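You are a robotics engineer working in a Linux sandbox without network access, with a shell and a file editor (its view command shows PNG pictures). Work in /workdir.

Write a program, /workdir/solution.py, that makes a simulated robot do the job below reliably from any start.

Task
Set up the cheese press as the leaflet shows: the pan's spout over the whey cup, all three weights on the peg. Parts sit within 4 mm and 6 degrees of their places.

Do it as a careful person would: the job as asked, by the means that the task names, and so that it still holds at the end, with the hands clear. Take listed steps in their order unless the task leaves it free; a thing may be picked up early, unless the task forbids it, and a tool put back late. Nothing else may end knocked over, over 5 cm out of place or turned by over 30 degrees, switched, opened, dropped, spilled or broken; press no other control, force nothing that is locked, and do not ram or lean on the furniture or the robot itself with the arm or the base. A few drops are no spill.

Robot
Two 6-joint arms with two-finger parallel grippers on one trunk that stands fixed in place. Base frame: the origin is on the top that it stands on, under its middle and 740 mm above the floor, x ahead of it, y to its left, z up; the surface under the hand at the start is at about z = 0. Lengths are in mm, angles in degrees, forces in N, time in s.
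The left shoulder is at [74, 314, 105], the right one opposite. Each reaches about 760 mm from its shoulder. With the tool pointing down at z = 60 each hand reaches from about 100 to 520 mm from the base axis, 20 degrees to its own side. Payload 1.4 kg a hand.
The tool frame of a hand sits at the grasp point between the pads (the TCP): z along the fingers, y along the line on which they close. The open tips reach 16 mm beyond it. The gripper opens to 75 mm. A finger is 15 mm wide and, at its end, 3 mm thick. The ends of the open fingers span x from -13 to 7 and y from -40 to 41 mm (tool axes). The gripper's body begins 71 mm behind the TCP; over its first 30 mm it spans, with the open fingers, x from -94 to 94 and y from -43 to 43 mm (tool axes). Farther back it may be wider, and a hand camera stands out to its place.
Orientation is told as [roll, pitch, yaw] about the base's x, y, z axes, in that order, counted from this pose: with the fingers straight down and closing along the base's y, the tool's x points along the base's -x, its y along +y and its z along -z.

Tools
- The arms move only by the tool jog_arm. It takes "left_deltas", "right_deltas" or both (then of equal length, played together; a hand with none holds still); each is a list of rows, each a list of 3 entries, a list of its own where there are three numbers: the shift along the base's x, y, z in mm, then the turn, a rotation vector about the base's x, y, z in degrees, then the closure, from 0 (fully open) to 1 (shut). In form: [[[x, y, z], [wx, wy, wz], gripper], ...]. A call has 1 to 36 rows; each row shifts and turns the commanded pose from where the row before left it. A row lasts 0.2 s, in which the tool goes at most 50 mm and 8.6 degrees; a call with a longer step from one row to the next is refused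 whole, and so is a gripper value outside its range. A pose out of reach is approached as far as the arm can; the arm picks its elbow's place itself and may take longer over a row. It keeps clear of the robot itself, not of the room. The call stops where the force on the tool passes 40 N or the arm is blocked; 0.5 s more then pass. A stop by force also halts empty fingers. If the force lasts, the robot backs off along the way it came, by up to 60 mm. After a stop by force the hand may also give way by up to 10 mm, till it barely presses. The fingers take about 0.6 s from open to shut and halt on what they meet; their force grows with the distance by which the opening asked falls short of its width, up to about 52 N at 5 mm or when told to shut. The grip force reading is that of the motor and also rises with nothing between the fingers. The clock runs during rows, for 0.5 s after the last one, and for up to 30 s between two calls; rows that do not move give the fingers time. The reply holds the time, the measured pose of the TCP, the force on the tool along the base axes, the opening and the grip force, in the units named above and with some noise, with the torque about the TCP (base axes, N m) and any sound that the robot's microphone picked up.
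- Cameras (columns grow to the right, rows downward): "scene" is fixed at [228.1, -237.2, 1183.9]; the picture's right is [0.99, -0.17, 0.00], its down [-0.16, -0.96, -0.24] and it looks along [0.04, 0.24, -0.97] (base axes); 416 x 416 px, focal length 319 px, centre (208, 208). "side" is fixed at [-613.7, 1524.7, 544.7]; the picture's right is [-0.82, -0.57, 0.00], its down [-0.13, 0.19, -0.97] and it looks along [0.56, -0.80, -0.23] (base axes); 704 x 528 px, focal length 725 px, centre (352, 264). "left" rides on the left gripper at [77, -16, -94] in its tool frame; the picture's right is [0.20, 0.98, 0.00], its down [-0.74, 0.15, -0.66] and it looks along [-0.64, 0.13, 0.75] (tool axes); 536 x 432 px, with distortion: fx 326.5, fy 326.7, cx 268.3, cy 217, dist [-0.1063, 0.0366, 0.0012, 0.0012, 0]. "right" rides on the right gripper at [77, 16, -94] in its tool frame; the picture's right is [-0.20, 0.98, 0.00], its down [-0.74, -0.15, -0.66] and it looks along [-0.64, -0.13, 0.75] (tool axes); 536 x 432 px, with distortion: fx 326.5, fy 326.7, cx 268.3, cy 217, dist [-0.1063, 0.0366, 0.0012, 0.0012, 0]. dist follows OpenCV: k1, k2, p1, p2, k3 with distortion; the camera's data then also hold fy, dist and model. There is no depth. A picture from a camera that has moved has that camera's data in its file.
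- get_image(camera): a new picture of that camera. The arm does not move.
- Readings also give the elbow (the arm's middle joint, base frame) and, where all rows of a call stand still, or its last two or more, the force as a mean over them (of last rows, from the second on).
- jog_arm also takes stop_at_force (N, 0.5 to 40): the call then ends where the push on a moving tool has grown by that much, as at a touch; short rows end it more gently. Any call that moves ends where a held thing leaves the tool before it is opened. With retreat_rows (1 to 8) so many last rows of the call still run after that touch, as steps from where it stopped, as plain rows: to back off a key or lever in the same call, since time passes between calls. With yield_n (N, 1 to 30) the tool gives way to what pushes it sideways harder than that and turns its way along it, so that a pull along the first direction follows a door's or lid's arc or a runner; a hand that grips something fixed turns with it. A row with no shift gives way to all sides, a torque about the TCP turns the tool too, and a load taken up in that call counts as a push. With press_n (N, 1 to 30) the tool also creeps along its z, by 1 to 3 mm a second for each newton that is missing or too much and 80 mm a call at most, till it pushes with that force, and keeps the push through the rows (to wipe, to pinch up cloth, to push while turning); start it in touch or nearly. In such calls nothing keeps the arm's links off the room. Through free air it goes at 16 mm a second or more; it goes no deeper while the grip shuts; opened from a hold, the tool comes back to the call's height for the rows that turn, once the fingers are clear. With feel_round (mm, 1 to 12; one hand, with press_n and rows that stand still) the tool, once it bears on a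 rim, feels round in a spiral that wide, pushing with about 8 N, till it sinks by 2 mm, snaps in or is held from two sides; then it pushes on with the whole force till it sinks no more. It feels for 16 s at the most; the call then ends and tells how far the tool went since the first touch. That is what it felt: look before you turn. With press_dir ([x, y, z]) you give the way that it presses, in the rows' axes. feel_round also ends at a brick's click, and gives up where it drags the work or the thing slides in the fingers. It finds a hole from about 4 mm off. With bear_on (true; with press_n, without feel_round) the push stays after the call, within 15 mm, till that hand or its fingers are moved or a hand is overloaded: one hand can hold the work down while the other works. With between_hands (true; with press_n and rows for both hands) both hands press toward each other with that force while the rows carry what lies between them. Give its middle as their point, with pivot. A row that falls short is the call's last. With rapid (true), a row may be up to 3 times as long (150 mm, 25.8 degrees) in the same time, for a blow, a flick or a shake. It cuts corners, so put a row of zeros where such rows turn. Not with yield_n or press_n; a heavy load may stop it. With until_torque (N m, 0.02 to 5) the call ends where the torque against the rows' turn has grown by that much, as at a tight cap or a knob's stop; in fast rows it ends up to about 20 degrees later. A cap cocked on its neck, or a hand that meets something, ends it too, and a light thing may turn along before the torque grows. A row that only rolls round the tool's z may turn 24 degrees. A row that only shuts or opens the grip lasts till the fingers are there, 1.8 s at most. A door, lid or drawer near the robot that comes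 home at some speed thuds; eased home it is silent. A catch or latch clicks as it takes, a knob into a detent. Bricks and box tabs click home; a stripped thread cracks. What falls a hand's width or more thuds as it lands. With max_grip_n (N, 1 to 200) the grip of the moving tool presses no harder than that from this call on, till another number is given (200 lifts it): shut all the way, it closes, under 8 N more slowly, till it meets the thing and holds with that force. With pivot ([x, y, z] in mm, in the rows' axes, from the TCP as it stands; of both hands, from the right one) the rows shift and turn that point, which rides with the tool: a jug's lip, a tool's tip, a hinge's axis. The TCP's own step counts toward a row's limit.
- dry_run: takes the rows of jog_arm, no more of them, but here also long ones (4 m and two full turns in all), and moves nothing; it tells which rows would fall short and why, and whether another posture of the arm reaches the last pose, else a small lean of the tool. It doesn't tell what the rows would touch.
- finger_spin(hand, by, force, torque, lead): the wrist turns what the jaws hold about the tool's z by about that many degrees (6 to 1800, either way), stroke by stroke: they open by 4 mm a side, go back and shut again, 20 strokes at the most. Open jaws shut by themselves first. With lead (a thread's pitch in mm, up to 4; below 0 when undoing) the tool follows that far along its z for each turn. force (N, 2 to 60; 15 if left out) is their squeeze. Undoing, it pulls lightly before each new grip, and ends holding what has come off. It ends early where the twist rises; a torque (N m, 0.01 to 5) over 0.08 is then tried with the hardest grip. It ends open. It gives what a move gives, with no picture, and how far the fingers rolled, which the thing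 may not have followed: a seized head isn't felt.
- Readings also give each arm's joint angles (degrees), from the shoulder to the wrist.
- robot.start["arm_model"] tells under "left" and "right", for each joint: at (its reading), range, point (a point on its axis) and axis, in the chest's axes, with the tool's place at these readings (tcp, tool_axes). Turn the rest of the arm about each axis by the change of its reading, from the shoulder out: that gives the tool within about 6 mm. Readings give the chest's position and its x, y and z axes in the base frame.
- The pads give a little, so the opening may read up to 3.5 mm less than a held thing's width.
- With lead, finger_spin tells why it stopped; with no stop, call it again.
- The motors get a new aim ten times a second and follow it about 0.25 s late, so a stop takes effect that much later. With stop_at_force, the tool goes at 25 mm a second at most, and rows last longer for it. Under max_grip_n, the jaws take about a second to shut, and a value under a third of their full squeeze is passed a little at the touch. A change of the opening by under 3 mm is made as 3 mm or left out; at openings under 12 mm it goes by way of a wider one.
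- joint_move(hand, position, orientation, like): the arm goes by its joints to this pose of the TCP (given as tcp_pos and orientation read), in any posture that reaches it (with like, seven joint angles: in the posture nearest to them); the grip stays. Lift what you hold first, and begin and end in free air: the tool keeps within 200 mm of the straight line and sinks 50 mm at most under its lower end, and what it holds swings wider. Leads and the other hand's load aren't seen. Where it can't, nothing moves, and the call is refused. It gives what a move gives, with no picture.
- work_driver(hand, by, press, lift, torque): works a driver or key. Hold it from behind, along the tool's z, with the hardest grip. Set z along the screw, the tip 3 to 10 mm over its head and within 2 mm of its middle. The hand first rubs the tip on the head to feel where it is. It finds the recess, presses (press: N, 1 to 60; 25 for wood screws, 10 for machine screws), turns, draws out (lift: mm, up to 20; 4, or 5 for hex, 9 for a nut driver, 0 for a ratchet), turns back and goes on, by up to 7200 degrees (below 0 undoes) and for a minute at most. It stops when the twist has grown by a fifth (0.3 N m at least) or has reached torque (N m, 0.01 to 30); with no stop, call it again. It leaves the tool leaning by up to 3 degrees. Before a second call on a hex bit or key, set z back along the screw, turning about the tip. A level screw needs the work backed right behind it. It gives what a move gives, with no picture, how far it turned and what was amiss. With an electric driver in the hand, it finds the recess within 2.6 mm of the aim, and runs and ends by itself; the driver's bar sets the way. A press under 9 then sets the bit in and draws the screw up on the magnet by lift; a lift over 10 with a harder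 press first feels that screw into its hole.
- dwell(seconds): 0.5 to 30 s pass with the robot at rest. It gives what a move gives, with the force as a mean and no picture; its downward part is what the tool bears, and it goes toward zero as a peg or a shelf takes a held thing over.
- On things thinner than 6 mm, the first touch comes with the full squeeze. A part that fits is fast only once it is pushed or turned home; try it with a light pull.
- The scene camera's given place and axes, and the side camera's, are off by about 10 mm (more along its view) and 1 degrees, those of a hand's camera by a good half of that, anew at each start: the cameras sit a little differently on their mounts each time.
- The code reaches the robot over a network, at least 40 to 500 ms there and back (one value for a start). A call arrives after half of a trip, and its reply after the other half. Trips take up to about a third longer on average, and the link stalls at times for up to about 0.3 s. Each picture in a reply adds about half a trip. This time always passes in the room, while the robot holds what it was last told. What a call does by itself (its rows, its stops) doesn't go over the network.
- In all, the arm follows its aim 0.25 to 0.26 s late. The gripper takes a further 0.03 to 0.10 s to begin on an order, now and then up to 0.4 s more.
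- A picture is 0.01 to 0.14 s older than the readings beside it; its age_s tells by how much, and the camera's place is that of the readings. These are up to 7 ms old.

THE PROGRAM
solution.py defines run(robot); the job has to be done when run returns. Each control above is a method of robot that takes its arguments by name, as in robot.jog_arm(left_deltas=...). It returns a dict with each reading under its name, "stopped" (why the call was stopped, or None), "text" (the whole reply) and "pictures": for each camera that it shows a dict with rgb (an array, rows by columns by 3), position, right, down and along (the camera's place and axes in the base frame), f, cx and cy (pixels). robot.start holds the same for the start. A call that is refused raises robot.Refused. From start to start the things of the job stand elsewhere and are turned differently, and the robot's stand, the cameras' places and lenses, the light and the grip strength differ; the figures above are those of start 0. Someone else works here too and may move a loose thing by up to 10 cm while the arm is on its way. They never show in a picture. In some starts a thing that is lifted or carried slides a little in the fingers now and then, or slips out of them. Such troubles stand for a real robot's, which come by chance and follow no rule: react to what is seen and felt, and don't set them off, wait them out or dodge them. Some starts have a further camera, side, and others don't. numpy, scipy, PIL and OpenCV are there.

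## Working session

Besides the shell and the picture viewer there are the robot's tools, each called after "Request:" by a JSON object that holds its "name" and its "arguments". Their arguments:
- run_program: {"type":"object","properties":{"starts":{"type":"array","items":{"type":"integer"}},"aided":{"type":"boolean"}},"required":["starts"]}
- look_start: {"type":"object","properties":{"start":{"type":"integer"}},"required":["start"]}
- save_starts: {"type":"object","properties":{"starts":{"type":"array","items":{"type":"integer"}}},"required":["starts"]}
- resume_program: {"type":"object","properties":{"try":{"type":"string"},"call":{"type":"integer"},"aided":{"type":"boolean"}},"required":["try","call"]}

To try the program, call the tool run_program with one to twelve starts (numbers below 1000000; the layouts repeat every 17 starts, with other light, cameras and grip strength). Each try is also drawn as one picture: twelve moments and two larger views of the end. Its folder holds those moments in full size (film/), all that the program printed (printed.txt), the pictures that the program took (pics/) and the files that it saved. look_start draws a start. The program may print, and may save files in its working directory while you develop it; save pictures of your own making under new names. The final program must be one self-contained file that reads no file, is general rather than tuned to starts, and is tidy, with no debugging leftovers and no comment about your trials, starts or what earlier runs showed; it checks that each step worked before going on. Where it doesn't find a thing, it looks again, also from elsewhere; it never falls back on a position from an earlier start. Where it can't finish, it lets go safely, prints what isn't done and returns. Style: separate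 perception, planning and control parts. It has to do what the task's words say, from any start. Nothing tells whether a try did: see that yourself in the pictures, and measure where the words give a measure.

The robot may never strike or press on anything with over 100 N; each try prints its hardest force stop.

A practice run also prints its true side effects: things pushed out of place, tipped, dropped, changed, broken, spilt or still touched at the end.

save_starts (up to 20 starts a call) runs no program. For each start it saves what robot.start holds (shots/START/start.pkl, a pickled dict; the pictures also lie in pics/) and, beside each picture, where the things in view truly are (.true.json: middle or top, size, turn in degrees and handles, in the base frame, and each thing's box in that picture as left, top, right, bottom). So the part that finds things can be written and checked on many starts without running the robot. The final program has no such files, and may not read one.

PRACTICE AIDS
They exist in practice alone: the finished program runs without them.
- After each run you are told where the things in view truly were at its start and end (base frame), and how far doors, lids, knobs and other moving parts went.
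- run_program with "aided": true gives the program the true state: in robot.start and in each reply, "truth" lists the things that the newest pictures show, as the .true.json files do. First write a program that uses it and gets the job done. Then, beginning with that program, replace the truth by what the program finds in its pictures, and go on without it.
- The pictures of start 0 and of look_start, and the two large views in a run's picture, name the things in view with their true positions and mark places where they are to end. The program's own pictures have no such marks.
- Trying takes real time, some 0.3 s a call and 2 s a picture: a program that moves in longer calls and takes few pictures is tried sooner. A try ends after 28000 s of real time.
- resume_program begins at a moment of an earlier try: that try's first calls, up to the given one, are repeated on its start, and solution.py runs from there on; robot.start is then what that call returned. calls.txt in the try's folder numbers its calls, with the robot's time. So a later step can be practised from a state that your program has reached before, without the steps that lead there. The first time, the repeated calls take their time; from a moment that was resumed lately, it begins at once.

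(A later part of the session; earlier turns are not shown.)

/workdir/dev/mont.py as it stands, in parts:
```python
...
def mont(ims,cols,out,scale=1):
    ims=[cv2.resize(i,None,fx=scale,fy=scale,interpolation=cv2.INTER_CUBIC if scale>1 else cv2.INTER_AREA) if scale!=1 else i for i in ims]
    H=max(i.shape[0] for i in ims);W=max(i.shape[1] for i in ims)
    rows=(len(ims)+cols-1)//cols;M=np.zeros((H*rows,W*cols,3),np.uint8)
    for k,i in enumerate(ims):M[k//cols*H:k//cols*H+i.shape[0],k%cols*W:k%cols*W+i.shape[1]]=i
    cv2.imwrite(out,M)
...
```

View /workdir/tmp/a.png

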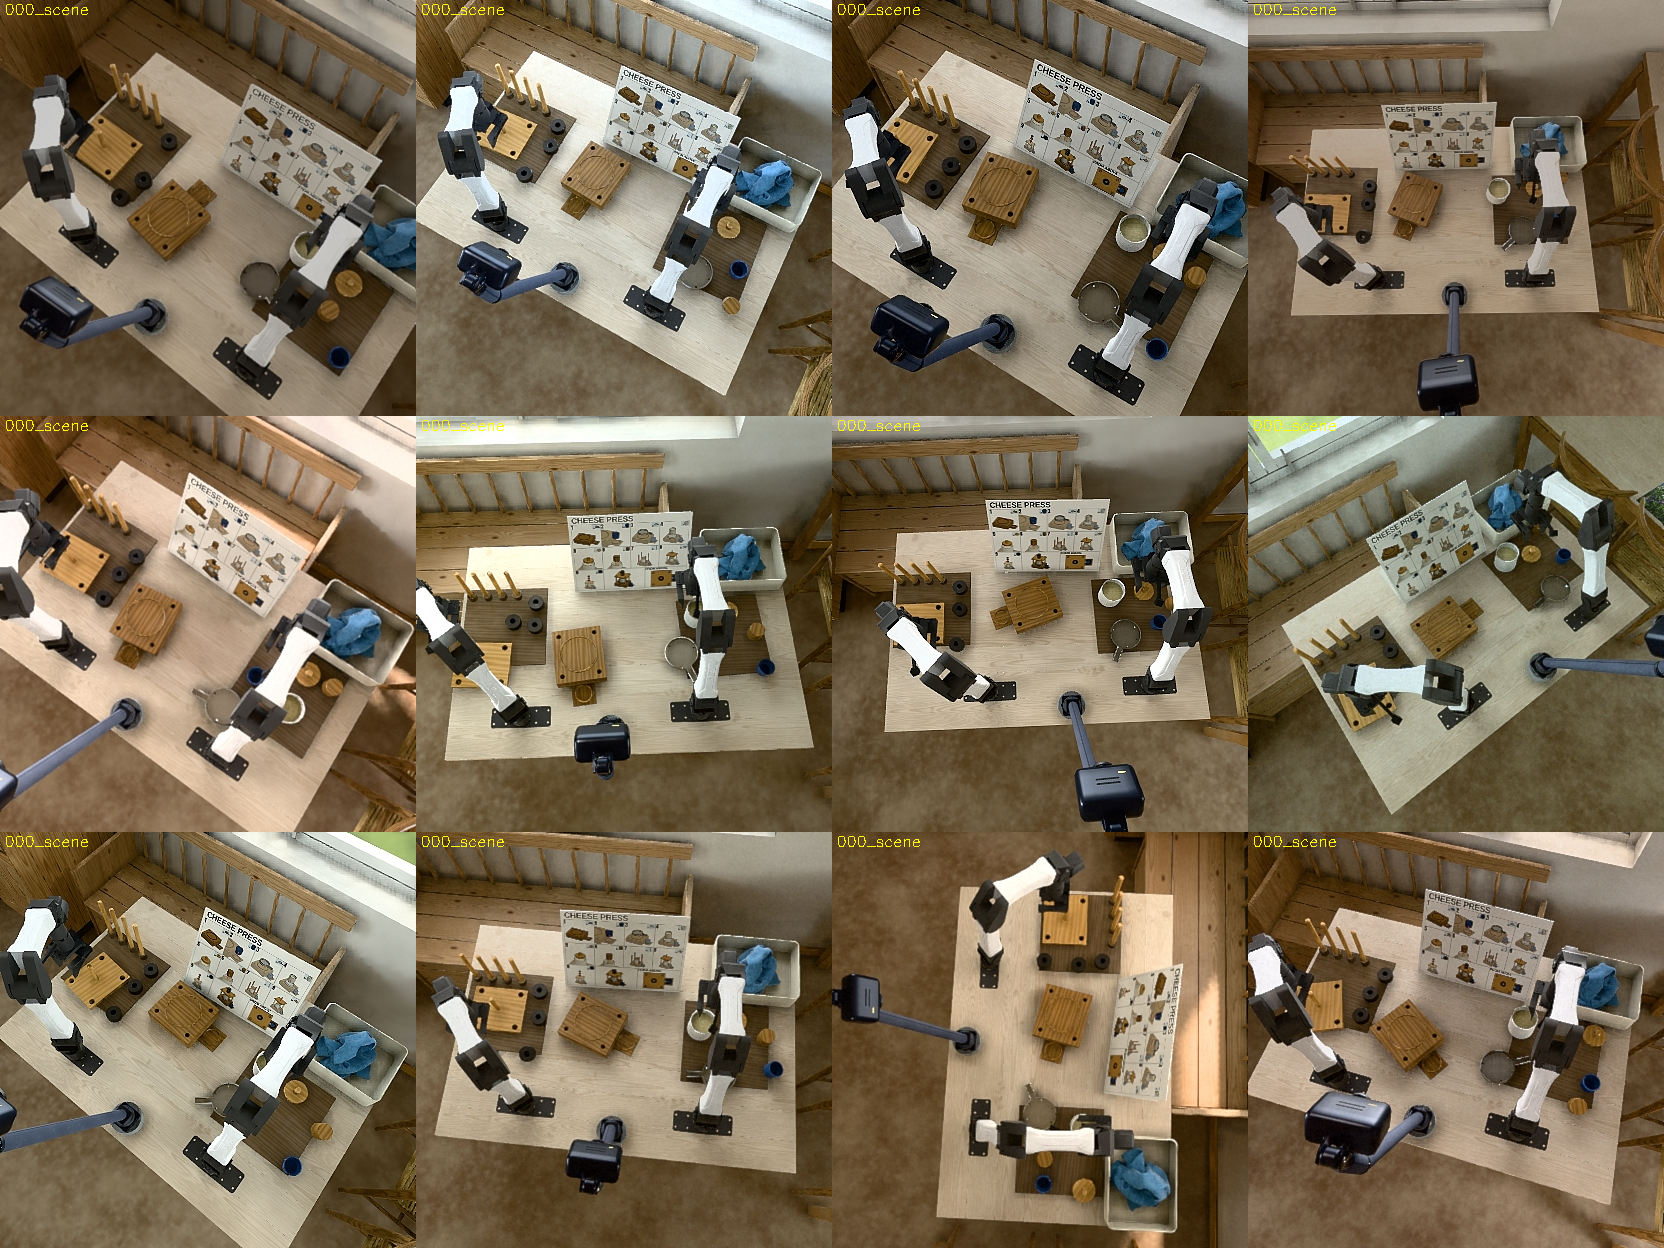

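```bash
cd /workdir; ls; ls dev runs; cat dev/kin.py; cat dev/ex.py; cat solution.py
```

```text
dev
pics
runs
shots
solution.py
start0
tmp
dev:
__pycache__
basefit.py
ex.py
fing.py
fing2.py
fit0.py
kfit.py
kfit2.py
kin.py
mont.py

runs:
002_start1
003_start0
004_start0
005_start0
005_start1
005_start6
006_start4
007_start1
008_start17
008_start19
008_start20
008_start22
008_start23
008_start24
008_start25
008_start26
008_start27
008_start29
008_start32
008_start33
import numpy as np
from scipy.spatial.transform import Rotation as Rot
R0=np.diag([-1.,1,-1])
def rpy(o): return Rot.from_euler('xyz',o,degrees=True).as_matrix()@R0
def to_rpy(R): return Rot.from_matrix(R@R0).as_euler('xyz',degrees=True)
def pose(p,R=None):
    T=np.eye(4);T[:3,3]=p
    if R is not None:T[:3,:3]=R
    return T
def rv(w): return Rot.from_rotvec(w,degrees=True).as_matrix()
def logr(R): return Rot.from_matrix(R).as_rotvec(degrees=True)
def rot(ax,a):
    c,s=np.cos(np.radians(a)),np.sin(np.radians(a));T=np.eye(4);i,j=[(1,2),(2,0),(0,1)][ax]
    T[i,i]=T[j,j]=c;T[i,j]=-s;T[j,i]=s;return T
LO=np.array([-148,-88,2,-88,2,-118.]);HI=np.array([173,118,175,88,178,118.])
SG={'right':np.array([1,1,1,1,1,1.]),'left':np.array([-1,1,1,1,-1,-1.])}
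OF=np.array([0,0,0,0,90,0.])
ROOT={'right':np.array([60,-300,105.]),'left':np.array([60,300,105.])}
def frames(h,q):
    a=SG[h]*(np.asarray(q)-OF)
    T1=pose(ROOT[h])@rot(2,a[0])
    T2=T1@pose([20,0,0])@rot(1,a[1])
    T3=T2@pose([0,0,264])@rot(1,a[2])
    T4=T3@pose([-60,0,245])@rot(1,a[3])
    T5=T4@pose([0,0,74])@rot(0,a[4])
    T6=T5@rot(2,a[5])
    return [T1,T2,T3,T4,T5,T6,T6@pose([44.1,0,166.3])]
def fk(h,q): return frames(h,q)[-1]
def ik(h,T):
    R=T[:3,:3];W=T[:3,3]-R@[44.1,0,166.3]-ROOT[h]
    a1=np.arctan2(W[1],W[0]);c,s=np.cos(a1),np.sin(a1)
    M=np.array([[c,s,0],[-s,c,0],[0,0,1]])@R
    a5=-np.arcsin(np.clip(M[1,2],-1,1));ph=np.arctan2(M[0,2],M[2,2])
    if ph<-1: ph+=2*np.pi
    a6=np.arctan2(M[1,0],M[1,1])
    r=np.hypot(W[0],W[1])-20-74*np.sin(ph);z=W[2]-74*np.cos(ph)
    L1,L2=264,np.hypot(60,245);cb=(r*r+z*z-L1*L1-L2*L2)/(2*L1*L2)
    if abs(cb)>1:return None
    b=np.arccos(cb);a2=np.arctan2(r,z)-np.arctan2(L2*np.sin(b),L1+L2*np.cos(b));a3=b+np.arctan2(60,245)
    return np.degrees([a1,a2,a3,ph-a2-a3,a5,a6])*SG[h]+OF
def margin(q): return -99 if q is None else min((q-LO).min(),(HI-q).min())
def rq(r,h): return np.delete(np.array(r[h+'_joint angles']),2)
def rT(r,h): return pose(r[h+'_tcp_pos'],rpy(r[h+'_orientation']))
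import numpy as np, pickle, time
from kin import *
np.set_printoptions(precision=2,suppress=True,linewidth=160)
class Ex:
    def __init__(s,robot):
        s.r=robot; s.last=robot.start; s.log=[]
        s.cmd={h:rT(robot.start,h) for h in('left','right')}; s.g={'left':0,'right':0}
    def rows(s,h,Ts,g=None,tail=0):
        if g is not None: s.g[h]=g
        out=[];A=s.cmd[h]
        for T in Ts:
            out.append([list(T[:3,3]-A[:3,3]),list(logr(T[:3,:3]@A[:3,:3].T)),s.g[h]]);A=T
        s.cmd[h]=A
        return out+[[[0,0,0],[0,0,0],s.g[h]]]*tail
    def send(s,h,rows,**k):
        for i in range(0,len(rows),36):
            r=s.r.jog_arm(**{h+'_deltas':rows[i:i+36]},**k)
        s.last=r; r.pop('truth',None)
        s.log.append(dict(kind='move',hand=h,cmd=s.cmd[h].copy(),r=r))
        extra=[l for l in r['text'].split('\n') if not l.startswith(('left_','right_','chest','time_s')) and 'joints allow' not in l]
        if extra or r['stopped']: print('   !',r['stopped'],extra)
        return r
    def goq(s,h,q,g=None,tail=0,**k):
        q0=ik(h,s.cmd[h]);q=np.array(q,float);assert margin(q)>0,q
        n=1
        while True:
            Ts=[fk(h,q0+(q-q0)*i/n) for i in range(n+1)]
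            if all(np.linalg.norm(a[:3,3]-b[:3,3])<40 and np.linalg.norm(logr(a[:3,:3]@b[:3,:3].T))<7.5 for a,b in zip(Ts,Ts[1:])):break
            n+=1
        return s.send(h,s.rows(h,Ts[1:],g,tail),**k)
    def go(s,h,T,g=None,step=30,tail=0,**k):
        A=s.cmd[h];d=T[:3,3]-A[:3,3];w=logr(T[:3,:3]@A[:3,:3].T)
        n=int(max(np.linalg.norm(d)/step,np.linalg.norm(w)/7))+1
        Ts=[pose(A[:3,3]+d*i/n,rv(w*i/n)@A[:3,:3]) for i in range(1,n+1)]
        m=min(margin(ik(h,t)) for t in Ts); assert m>0,(m,T)
        return s.send(h,s.rows(h,Ts,g,tail),**k)
    def pic(s,c,tag=''):
        r=s.r.get_image(camera=c)
        s.log.append(dict(kind='pic',cam=c,tag=tag,pic=r['pictures'][c],truth=r.get('truth'),r=s.last))
        return r
    def save(s): pickle.dump(s.log,open('log.pkl','wb'))
def aim(h,target,dist,az,el,roll=0):
    """tool pose whose camera looks at target from azimuth az / depression el"""
    d=np.array([np.cos(np.radians(az))*np.cos(np.radians(el)),np.sin(np.radians(az))*np.cos(np.radians(el)),-np.sin(np.radians(el))])
    R=rv([0,0,az])@rv([0,el-50,0])@R0
    c=np.array(target)-d*dist
    return pose(c-R@[77,0,-94],R)
import sys; sys.path.insert(0,'/workdir/dev')
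from ex import *
sys.stdout=open('out.txt','w',buffering=1)
def cyl(h,phi,r,z,th,az=0):
    return pose(ROOT[h]*[1,1,0]+[r*np.cos(np.radians(phi)),r*np.sin(np.radians(phi)),z],rv([0,0,phi+az])@rv([0,-th,0])@R0)
def run(robot):
    e=Ex(robot)
    for h in('left','right'):
        T=e.cmd[h].copy();T[2,3]=155;e.go(h,T)
        e.goq(h,ik(h,cyl(h,ik(h,T)[0]*SG[h][0],240,175,5)))
        e.goq(h,[-100,-5,100,70,90,0])
    e.pic('scene','parked')
    for h,sg in(('left',1),('right',-1)):
        for phi,r,z,th in((35,230,170,3),(0,230,170,3),(-35,230,170,3),(0,330,165,3),(-55,300,200,20)):
            e.goq(h,ik(h,cyl(h,sg*phi,r,z,th)),tail=1);e.pic(h,'survey')
        e.goq(h,ik(h,cyl(h,0,230,175,5)))
    e.save()
```

```bash
cd /workdir; cat dev/fit0.py; cat dev/mont.py; ls shots/0 shots/0/pics; cat shots/0/pics/*scene.true.json | head -c 5000
```

```text
"""offline shape/pose fitter"""
import numpy as np, cv2
from kin import *
class Pic:
    def __init__(s,p):
        s.rgb=p['rgb'];s.img=cv2.GaussianBlur(p['rgb'].astype(np.float32),(0,0),.7)
        s.f=np.array([p['f'],p.get('fy',p['f'])]);s.c=np.array([p['cx'],p['cy']],float);s.d=p.get('dist',np.zeros(5))
        R=np.array([p['right'],p['down'],p['along']]).T;u,_,v=np.linalg.svd(R)
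        s.T=pose(p['position'],u@v);s.h,s.w=s.rgb.shape[:2]
    def proj(s,P):
        z=np.maximum(P[...,2],1);x=P[...,0]/z;y=P[...,1]/z;r=np.minimum(x*x+y*y,2);k1,k2,p1,p2,_=s.d
        g=1+k1*r+k2*r*r
        return np.stack([x*g+2*p1*x*y+p2*(r+2*x*x),y*g+p1*(r+2*y*y)+2*p2*x*y],-1)*s.f+s.c
    def ray(s,uv):
        K=np.array([[s.f[0],0,s.c[0]],[0,s.f[1],s.c[1]],[0,0,1]])
        n=cv2.undistortPoints(np.array(uv,float).reshape(-1,1,2),K,np.array(s.d)).reshape(-1,2)
        return np.c_[n,np.ones(len(n))]
    def search(s,uv,n,reach,thr=4):
        k=np.arange(-reach-1,reach+1.01,.5);t=np.c_[-n[:,1],n[:,0]]
        acc=0
        for o in(-1,0,1):
            m=(uv[:,None]+k[None,:,None]*n[:,None]+o*t[:,None]).astype(np.float32)
            acc=acc+cv2.remap(s.img,m[...,0],m[...,1],cv2.INTER_CUBIC,borderMode=cv2.BORDER_REPLICATE)/3
        g=np.linalg.norm(acc[:,2:]-acc[:,:-2],axis=2);k=k[1:-1]
        pk=(g[:,1:-1]>=g[:,:-2])&(g[:,1:-1]>g[:,2:])
        sc=pk*np.minimum(g[:,1:-1],40)*np.exp(-.5*(k[1:-1]/(.7*reach))**2)
        i=sc.argmax(1)+1;a=np.arange(len(uv));g0,g1,g2=g[a,i-1],g[a,i],g[a,i+1]
        off=k[i]+.5*np.clip(.5*(g0-g2)/np.minimum(g0-2*g1+g2,-1e-6),-1,1)
        return off,np.where((sc.max(1)>0)&(g1>thr),np.minimum(g1/15,1),0)
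def ap(T,P): return P@T[:3,:3].T+T[:3,3]
def seg(a,b,n=None,step=5):
    a=np.array(a,float);b=np.array(b,float)
    t=(np.arange(n)+.5)/n
    return a+(b-a)*t[:,None],np.tile((b-a)/np.linalg.norm(b-a),(n,1))
def circ(x,y,z,r,n):
    a=np.arange(n)*2*np.pi/n
    return np.c_[x+r*np.cos(a),y+r*np.sin(a),np.full(n,z)],np.c_[-np.sin(a),np.cos(a),np.zeros(n)]
def sil(x,y,r,z0,z1,eye,n,r1=None):
    d=eye[:2]-[x,y];D=np.linalg.norm(d);a=np.arctan2(d[1],d[0]);b=np.arccos(min(r/D,1));r1=r if r1 is None else r1
    return [seg([x+r*np.cos(a+s*b),y+r*np.sin(a+s*b),z0],[x+r1*np.cos(a+s*b),y+r1*np.sin(a+s*b),z1],n) for s in(1,-1)]
def cat(l): return np.vstack([a for a,b in l]),np.vstack([b for a,b in l])
def twist(v): return pose(v[:3],rv(v[3:6]))
def solve(pics,model,x0,sig,reaches=(10,6,4,3,2,2),show=None,thr=4):
    """model(x,i)-> P(cam frame), tangents, visible"""
    x=np.array(x0,float);sig=np.array(sig,float)
    for reach in reaches:
        H=np.diag(1/sig**2);b=(x0-x)/sig**2;res=[];dr=[]
        for i,p in enumerate(pics):
            P,Tn,vis=model(x,i);uv=p.proj(P);t=p.proj(P+.1*Tn)-uv;t/=np.linalg.norm(t,axis=1)[:,None]+1e-12;n=np.c_[t[:,1],-t[:,0]]
            vis=vis&(uv[:,0]>3)&(uv[:,0]<p.w-4)&(uv[:,1]>3)&(uv[:,1]<p.h-4)&(P[:,2]>10)
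            if vis.sum()==0: res.append(np.zeros(0));dr.append(None);continue
            off,w=p.search(uv[vis],n[vis],reach,thr)
            idx=model.dep(i) if hasattr(model,'dep') else range(len(x));idx=list(idx)
            J=np.zeros((vis.sum(),len(idx)))
            for c,j in enumerate(idx):
                y=x.copy();y[j]+=1e-3;J[:,c]=((p.proj(model(y,i)[0])-uv)*n).sum(1)[vis]/1e-3
            w=w/(1+(off/(reach*.3))**2)**(1 if reach>3 else 2)
            H[np.ix_(idx,idx)]+=J.T@(J*w[:,None]);b[idx]+=J.T@(w*off);res.append(off[w>.1]);dr.append((uv[vis],n[vis],off,w))
        x=x+np.linalg.solve(H,b)
    return x,res,dr,np.sqrt(np.diag(np.linalg.inv(H)))
def draw(p,d,scale=2,gamma=1):
    im=cv2.resize((255*(p.rgb[...,::-1]/255.)**gamma).astype(np.uint8),None,fx=scale,fy=scale,interpolation=cv2.INTER_CUBIC)
    if d is not None:
        for u,n,o,w in zip(*d):
            c=((u+.5)*scale-.5)*16
            cv2.circle(im,(int(c[0]),int(c[1])),16,(0,255,0) if w>.15 else (0,0,255),-1,cv2.LINE_AA,4)
    return im
import sys,cv2,numpy as np
def mont(ims,cols,out,scale=1):
    ims=[cv2.resize(i,None,fx=scale,fy=scale,interpolation=cv2.INTER_CUBIC if scale>1 else cv2.INTER_AREA) if scale!=1 else i for i in ims]
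    H=max(i.shape[0] for i in ims);W=max(i.shape[1] for i in ims)
    rows=(len(ims)+cols-1)//cols;M=np.zeros((H*rows,W*cols,3),np.uint8)
    for k,i in enumerate(ims):M[k//cols*H:k//cols*H+i.shape[0],k%cols*W:k%cols*W+i.shape[1]]=i
    cv2.imwrite(out,M)
if __name__=='__main__':
    ims=[]
    for f in sys.argv[4:]:
        i=cv2.imread(f);cv2.putText(i,f.split('/')[-1][:-4],(4,14),0,.5,(0,255,255),1);ims.append(i)
    mont(ims,int(sys.argv[2]),sys.argv[1],float(sys.argv[3]))
shots/0:
pics
start.pkl

shots/0/pics:
000_left.json
000_left.png
000_left.true.json
000_right.json
000_right.png
000_right.true.json
000_scene.json
000_scene.png
000_scene.true.json
000_side.json
000_side.png
000_side.true.json
{"time_s": 0.0, "things": [{"name": "cheese press base", "centre": [297.0, 138.0, 27.0], "size": [263.0, 170.0, 54.0], "yaw": -8.0, "tilt": 0, "foot_top_z": [0.0, 54.0], "box": [169, 163, 240, 210]}, {"name": "guide post", "centre": [504.0, 553.0, 101.0], "size": [16.0, 16.0, 185.0], "yaw": -90.0, "tilt": 0, "foot_top_z": [8.0, 193.0], "box": [238, 55, 247, 85]}, {"name": "guide post", "centre": [504.0, 498.0, 101.0], "size": [16.0, 16.0, 185.0], "yaw": -90.0, "tilt": 0, "foot_top_z": [8.0, 193.0], "box": [240, 68, 250, 97]}, {"name": "guide post", "centre": [504.0, 443.0, 101.0], "size": [16.0, 16.0, 185.0], "yaw": -90.0, "tilt": 0, "foot_top_z": [8.0, 193.0], "box": [243, 81, 253, 109]}, {"name": "guide post", "centre": [504.0, 388.0, 101.0], "size": [16.0, 16.0, 185.0], "yaw": -90.0, "tilt": 0, "foot_top_z": [8.0, 193.0], "box": [245, 94, 256, 122]}, {"name": "whey cup", "centre": [231.0, -482.0, 28.0], "size": [55.0, 55.0, 40.0], "yaw": -23.0, "tilt": 0, "foot_top_z": [8.0, 48.0], "box": [205, 357, 223, 377]}, {"name": "drip pan", "centre": [267.0, -210.0, 18.0], "size":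 [170.0, 117.0, 20.0], "yaw": -114.0, "tilt": 5, "foot_top_z": [-2.0, 37.0], "box": [197, 257, 230, 298]}, {"name": "filled cheese mould", "centre": [429.0, -242.0, 48.0], "size": [88.0, 88.0, 80.0], "yaw": -159.0, "tilt": 0, "foot_top_z": [8.0, 88.0], "box": [245, 269, 275, 296]}, {"name": "round follower", "centre": [430.0, -395.0, 27.0], "size": [78.0, 78.0, 37.0], "yaw": -90.0, "tilt": 0, "foot_top_z": [8.0, 45.0], "box": [255, 320, 278, 341]}, {"name": "pusher block", "centre": [322.0, -391.0, 31.0], "size": [52.0, 52.0, 45.0], "yaw": 161.0, "tilt": 0, "foot_top_z": [8.0, 53.0], "box": [228, 325, 245, 342]}, {"name": "pressing plate", "centre": [325.0, 479.0, 61.0], "size": [190.0, 160.0, 105.0], "yaw": -91.0, "tilt": 0, "foot_top_z": [8.0, 113.0], "box": [178, 84, 222, 131]}, {"name": "iron weight", "centre": [226.0, 312.0, 18.0], "size": [54.0, 54.0, 26.0], "yaw": 40.0, "tilt": 12, "foot_top_z": [-2.0, 39.0], "box": [173, 140, 188, 155]}, {"name": "iron weight", "centre": [313.0, 291.0, 21.0], "size": [54.0, 54.0, 26.0], "yaw": -180.0, "tilt": 0, "foot_top_z": [8.0, 34.0], "box": [196, 141, 211, 157]}, {"name": "iron weight", "centre": [469.0, 316.0, 21.0], "size": [54.0, 54.0, 26.0], "yaw": -90.0, "tilt": 0, "foot_top_z": [8.0, 34.0], "box": [234, 131, 249, 146]}, {"name": "right press board", "centre": [345.0, -365.0, 4.0], "size": [300.0, 300.0, 8.0], "yaw": -90.0, "tilt": 0, "foot_top_z": [0.0, 8.0], "box": [192, 273, 292, 377]}, {"name": "left press board", "centre": [389.0, 427.0, 17.0], "size": [300.0, 300.0, 33.0], "yaw": -90.0, "tilt": 0, "foot_top_z": [0.0, 33.0], "box": [176, 81, 260, 157]}]}
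```

```bash
cd /workdir; ls start0/pics; ls runs/005_start0/pics runs/006_start4/pics runs/007_start1/pics runs/003_start0/pics; python3 dev/mont.py tmp/a.png 2 1 start0/pics/000_scene.png start0/pics/000_side.png start0/pics/000_left.png start0/pics/000_right.png
```

```text
000_left.json
000_left.png
000_right.json
000_right.png
000_scene.json
000_scene.png
000_side.json
000_side.png
runs/003_start0/pics:
000_left.json
000_left.png
000_right.json
000_right.png
000_scene.json
000_scene.png
000_side.json
000_side.png
003_right.json
003_right.png
005_right.json
005_right.png
008_right.json
008_right.png
010_right.json
010_right.png
012_right.json
012_right.png
013_side.json
013_side.png

runs/005_start0/pics:
000_left.json
000_left.png
000_right.json
000_right.png
000_scene.json
000_scene.png
000_side.json
000_side.png
001_scene.json
001_scene.png
006_left.json
006_left.png
008_left.json
008_left.png
011_left.json
011_left.png
013_left.json
013_left.png
016_left.json
016_left.png
018_left.json
018_left.png
021_left.json
021_left.png
023_left.json
023_left.png
026_left.json
026_left.png
029_left.json
029_left.png
031_left.json
031_left.png
034_left.json
034_left.png
036_left.json
036_left.png
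039_left.json
039_left.png
041_left.json
041_left.png
044_left.json
044_left.png
049_right.json
049_right.png
051_right.json
051_right.png
054_right.json
054_right.png
056_right.json
056_right.png
059_right.json
059_right.png
061_right.json
061_right.png
064_right.json
064_right.png
066_right.json
066_right.png
069_right.json
069_right.png
071_right.json
071_right.png
075_scene.json
075_scene.png

runs/006_start4/pics:
000_left.json
000_left.png
000_right.json
000_right.png
000_scene.json
000_scene.png
000_side.json
000_side.png
001_scene.json
001_scene.png
007_right.json
007_right.png
011_right.json
011_right.png
017_right.json
017_right.png
020_right.json
020_right.png
022_right.json
022_right.png
024_right.json
024_right.png
027_right.json
027_right.png
033_left.json
033_left.png
036_left.json
036_left.png
038_left.json
038_left.png
040_left.json
040_left.png
043_left.json
043_left.png
045_left.json
045_left.png

runs/007_start1/pics:
000_left.json
000_left.png
000_right.json
000_right.png
000_scene.json
000_scene.png
000_side.json
000_side.png
022_left.json
022_left.png
026_left.json
026_left.png
040_left.json
040_left.png
043_left.json
043_left.png
045_left.json
045_left.png
048_left.json
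048_left.png
050_left.json
050_left.png
053_left.json
053_left.png
075_left.json
075_left.png
078_left.json
078_left.png
082_left.json
082_left.png
```

View /workdir/tmp/a.png

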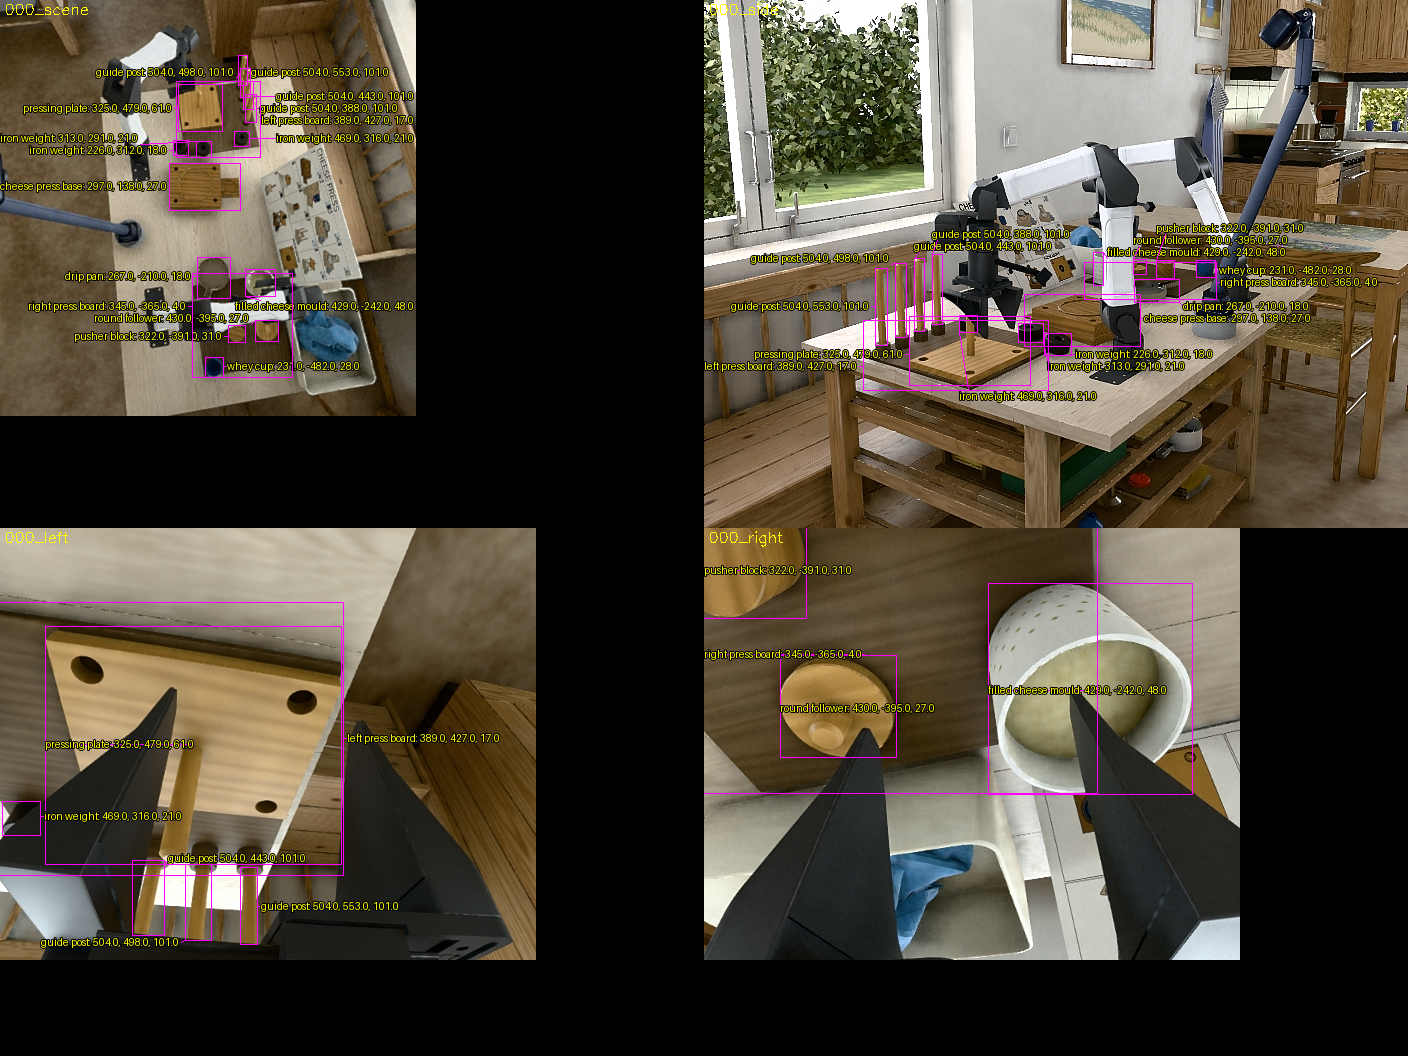

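```bash
cd /workdir; python3 - <<'E'
import cv2,sys
sys.path.insert(0,'dev')
from mont import mont
ims=[cv2.rotate(cv2.imread(f'runs/003_start0/pics/{n}_right.png'),cv2.ROTATE_180) for n in ('005','008','010','012')]
mont(ims,2,'tmp/a.png',1.4)
E
python3 - <<'E'
import json,glob
for s in range(17):
    t=json.load(open(f'/workdir/shots/{s}/pics/000_scene.true.json'))['things']
    print(s,' | '.join(f"{x['name'].split()[-1][:4]} {x['centre'][0]:.0f},{x['centre'][1]:.0f}"+(f" y{x['yaw']:.0f}" if x['name'].split()[-1] in('base','pan','plate') else '')+(f" t{x['tilt']}" if x['tilt'] else '') for x in t if 'board' not in x['name']))
E
```

```text
0 base 297,138 y-8 | post 504,553 | post 504,498 | post 504,443 | post 504,388 | cup 231,-482 | pan 267,-210 y-114 t5 | moul 429,-242 | foll 430,-395 | bloc 322,-391 | plat 325,479 y-91 | weig 226,312 t12 | weig 313,291 | weig 469,316
1 base 395,76 y-97 | post 505,550 | post 505,495 | post 505,440 | post 505,385 | cup 210,-462 | pan 248,-215 y-56 t6 | moul 420,-280 | foll 430,-395 | bloc 440,-530 t13 | plat 303,447 y3 | weig 290,313 | weig 380,313 | weig 470,313
2 base 333,94 y176 | post 503,552 | post 504,497 | post 505,442 | post 506,387 | cup 295,-484 | pan 238,-339 y61 | moul 402,-284 | foll 419,-398 | bloc 180,-511 t15 | plat 357,476 y-86 | weig 250,316 | weig 388,294 | weig 472,314
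3 base 330,217 y-171 | post 482,638 | post 481,583 | post 481,528 | post 481,473 | cup 182,-383 t15 | pan 207,-218 y-106 | moul 432,-182 | foll 430,-295 | bloc 408,-389 | plat 327,574 y5 | weig 265,402 | weig 355,402 | weig 445,401
4 base 363,83 y-95 | post 482,548 | post 485,493 | post 488,438 | post 490,383 | cup 255,-470 | pan 237,-329 y84 | moul 420,-280 | foll 430,-395 | bloc 377,-512 | plat 344,465 y12 | weig 279,301 | weig 359,320 | weig 459,309
5 base 350,171 y159 | post 511,607 | post 509,552 | post 508,497 | post 506,442 | cup 317,-440 | pan 231,-260 y131 | moul 409,-183 | foll 430,-345 | bloc 465,-451 | plat 334,532 y-92 | weig 232,371 t16 | weig 368,357 | weig 447,355
6 base 246,127 y-172 | post 500,552 | post 501,497 | post 502,442 | post 502,387 | cup 325,-268 | pan 186,-210 y97 t8 | moul 294,-400 | foll 428,-405 | bloc 431,-488 | plat 307,466 y95 | weig 257,295 | weig 356,303 | weig 441,295
7 base 223,100 y-174 | post 505,500 | post 505,445 | post 505,390 | post 505,335 | cup 193,-533 | pan 236,-262 y-158 t7 | moul 400,-319 | foll 417,-433 | bloc 328,-521 | plat 242,441 y-92 | weig 397,342 | weig 380,263 | weig 470,263
8 base 374,163 y108 | post 505,650 | post 505,595 | post 505,540 | post 505,485 | cup 292,-352 | pan 230,-212 y154 | moul 411,-178 | foll 427,-314 | bloc 370,-424 t16 | plat 330,570 y-90 | weig 241,423 | weig 380,413 | weig 470,413
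9 base 334,157 y-88 | post 500,642 | post 500,587 | post 501,532 | post 502,477 | cup 292,-378 | pan 202,-231 y97 | moul 420,-180 | foll 385,-291 | bloc 455,-399 | plat 296,565 y-8 | weig 278,400 | weig 379,403 | weig 469,405
10 base 398,53 y-93 | post 500,542 | post 500,487 | post 500,432 | post 498,383 t5 | cup 198,-492 | pan 229,-202 y128 | moul 408,-260 | foll 405,-381 | bloc 343,-513 t16 | plat 312,440 y-8 | weig 245,290 | weig 374,305 | weig 464,305
11 base 348,93 y164 | post 501,564 | post 502,510 | post 504,455 | post 505,400 | cup 237,-519 | pan 245,-227 y51 | moul 413,-283 | foll 289,-414 | bloc 394,-508 | plat 328,479 y-88 | weig 281,329 | weig 371,320 | weig 462,317
12 base 349,71 y-111 | post 505,550 | post 505,495 | post 505,440 | post 505,385 | cup 261,-525 t17 | pan 225,-317 y95 | moul 390,-271 | foll 430,-395 | bloc 373,-499 | plat 389,452 y-90 | weig 235,320 t17 | weig 369,301 | weig 470,313
13 base 317,67 y-101 | post 505,550 | post 505,495 | post 505,440 | post 505,385 | cup 418,-497 | pan 218,-287 y-109 | moul 401,-276 | foll 408,-376 | bloc 232,-496 | plat 274,469 y20 | weig 290,313 | weig 446,419 | weig 470,313
14 base 342,150 y-170 | post 505,550 | post 505,495 | post 505,440 | post 505,385 | cup 207,-502 | pan 268,-363 y89 | moul 408,-274 | foll 417,-470 | bloc 305,-521 | plat 330,470 y-90 | weig 452,399 | weig 258,320 | weig 470,313
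15 base 326,71 y-103 | post 505,550 | post 505,495 | post 505,440 | post 505,385 | cup 293,-474 | pan 257,-218 y116 | moul 420,-280 | foll 432,-494 | bloc 293,-392 | plat 330,470 y-90 | weig 260,307 | weig 385,297 | weig 470,313
16 base 246,102 y-122 | post 505,550 | post 505,495 | post 505,440 | post 505,385 | cup 268,-490 | pan 257,-214 y-61 t6 | moul 411,-234 | foll 448,-485 | bloc 183,-462 t15 | plat 286,470 y-156 | weig 290,313 | weig 380,313 | weig 469,289
```

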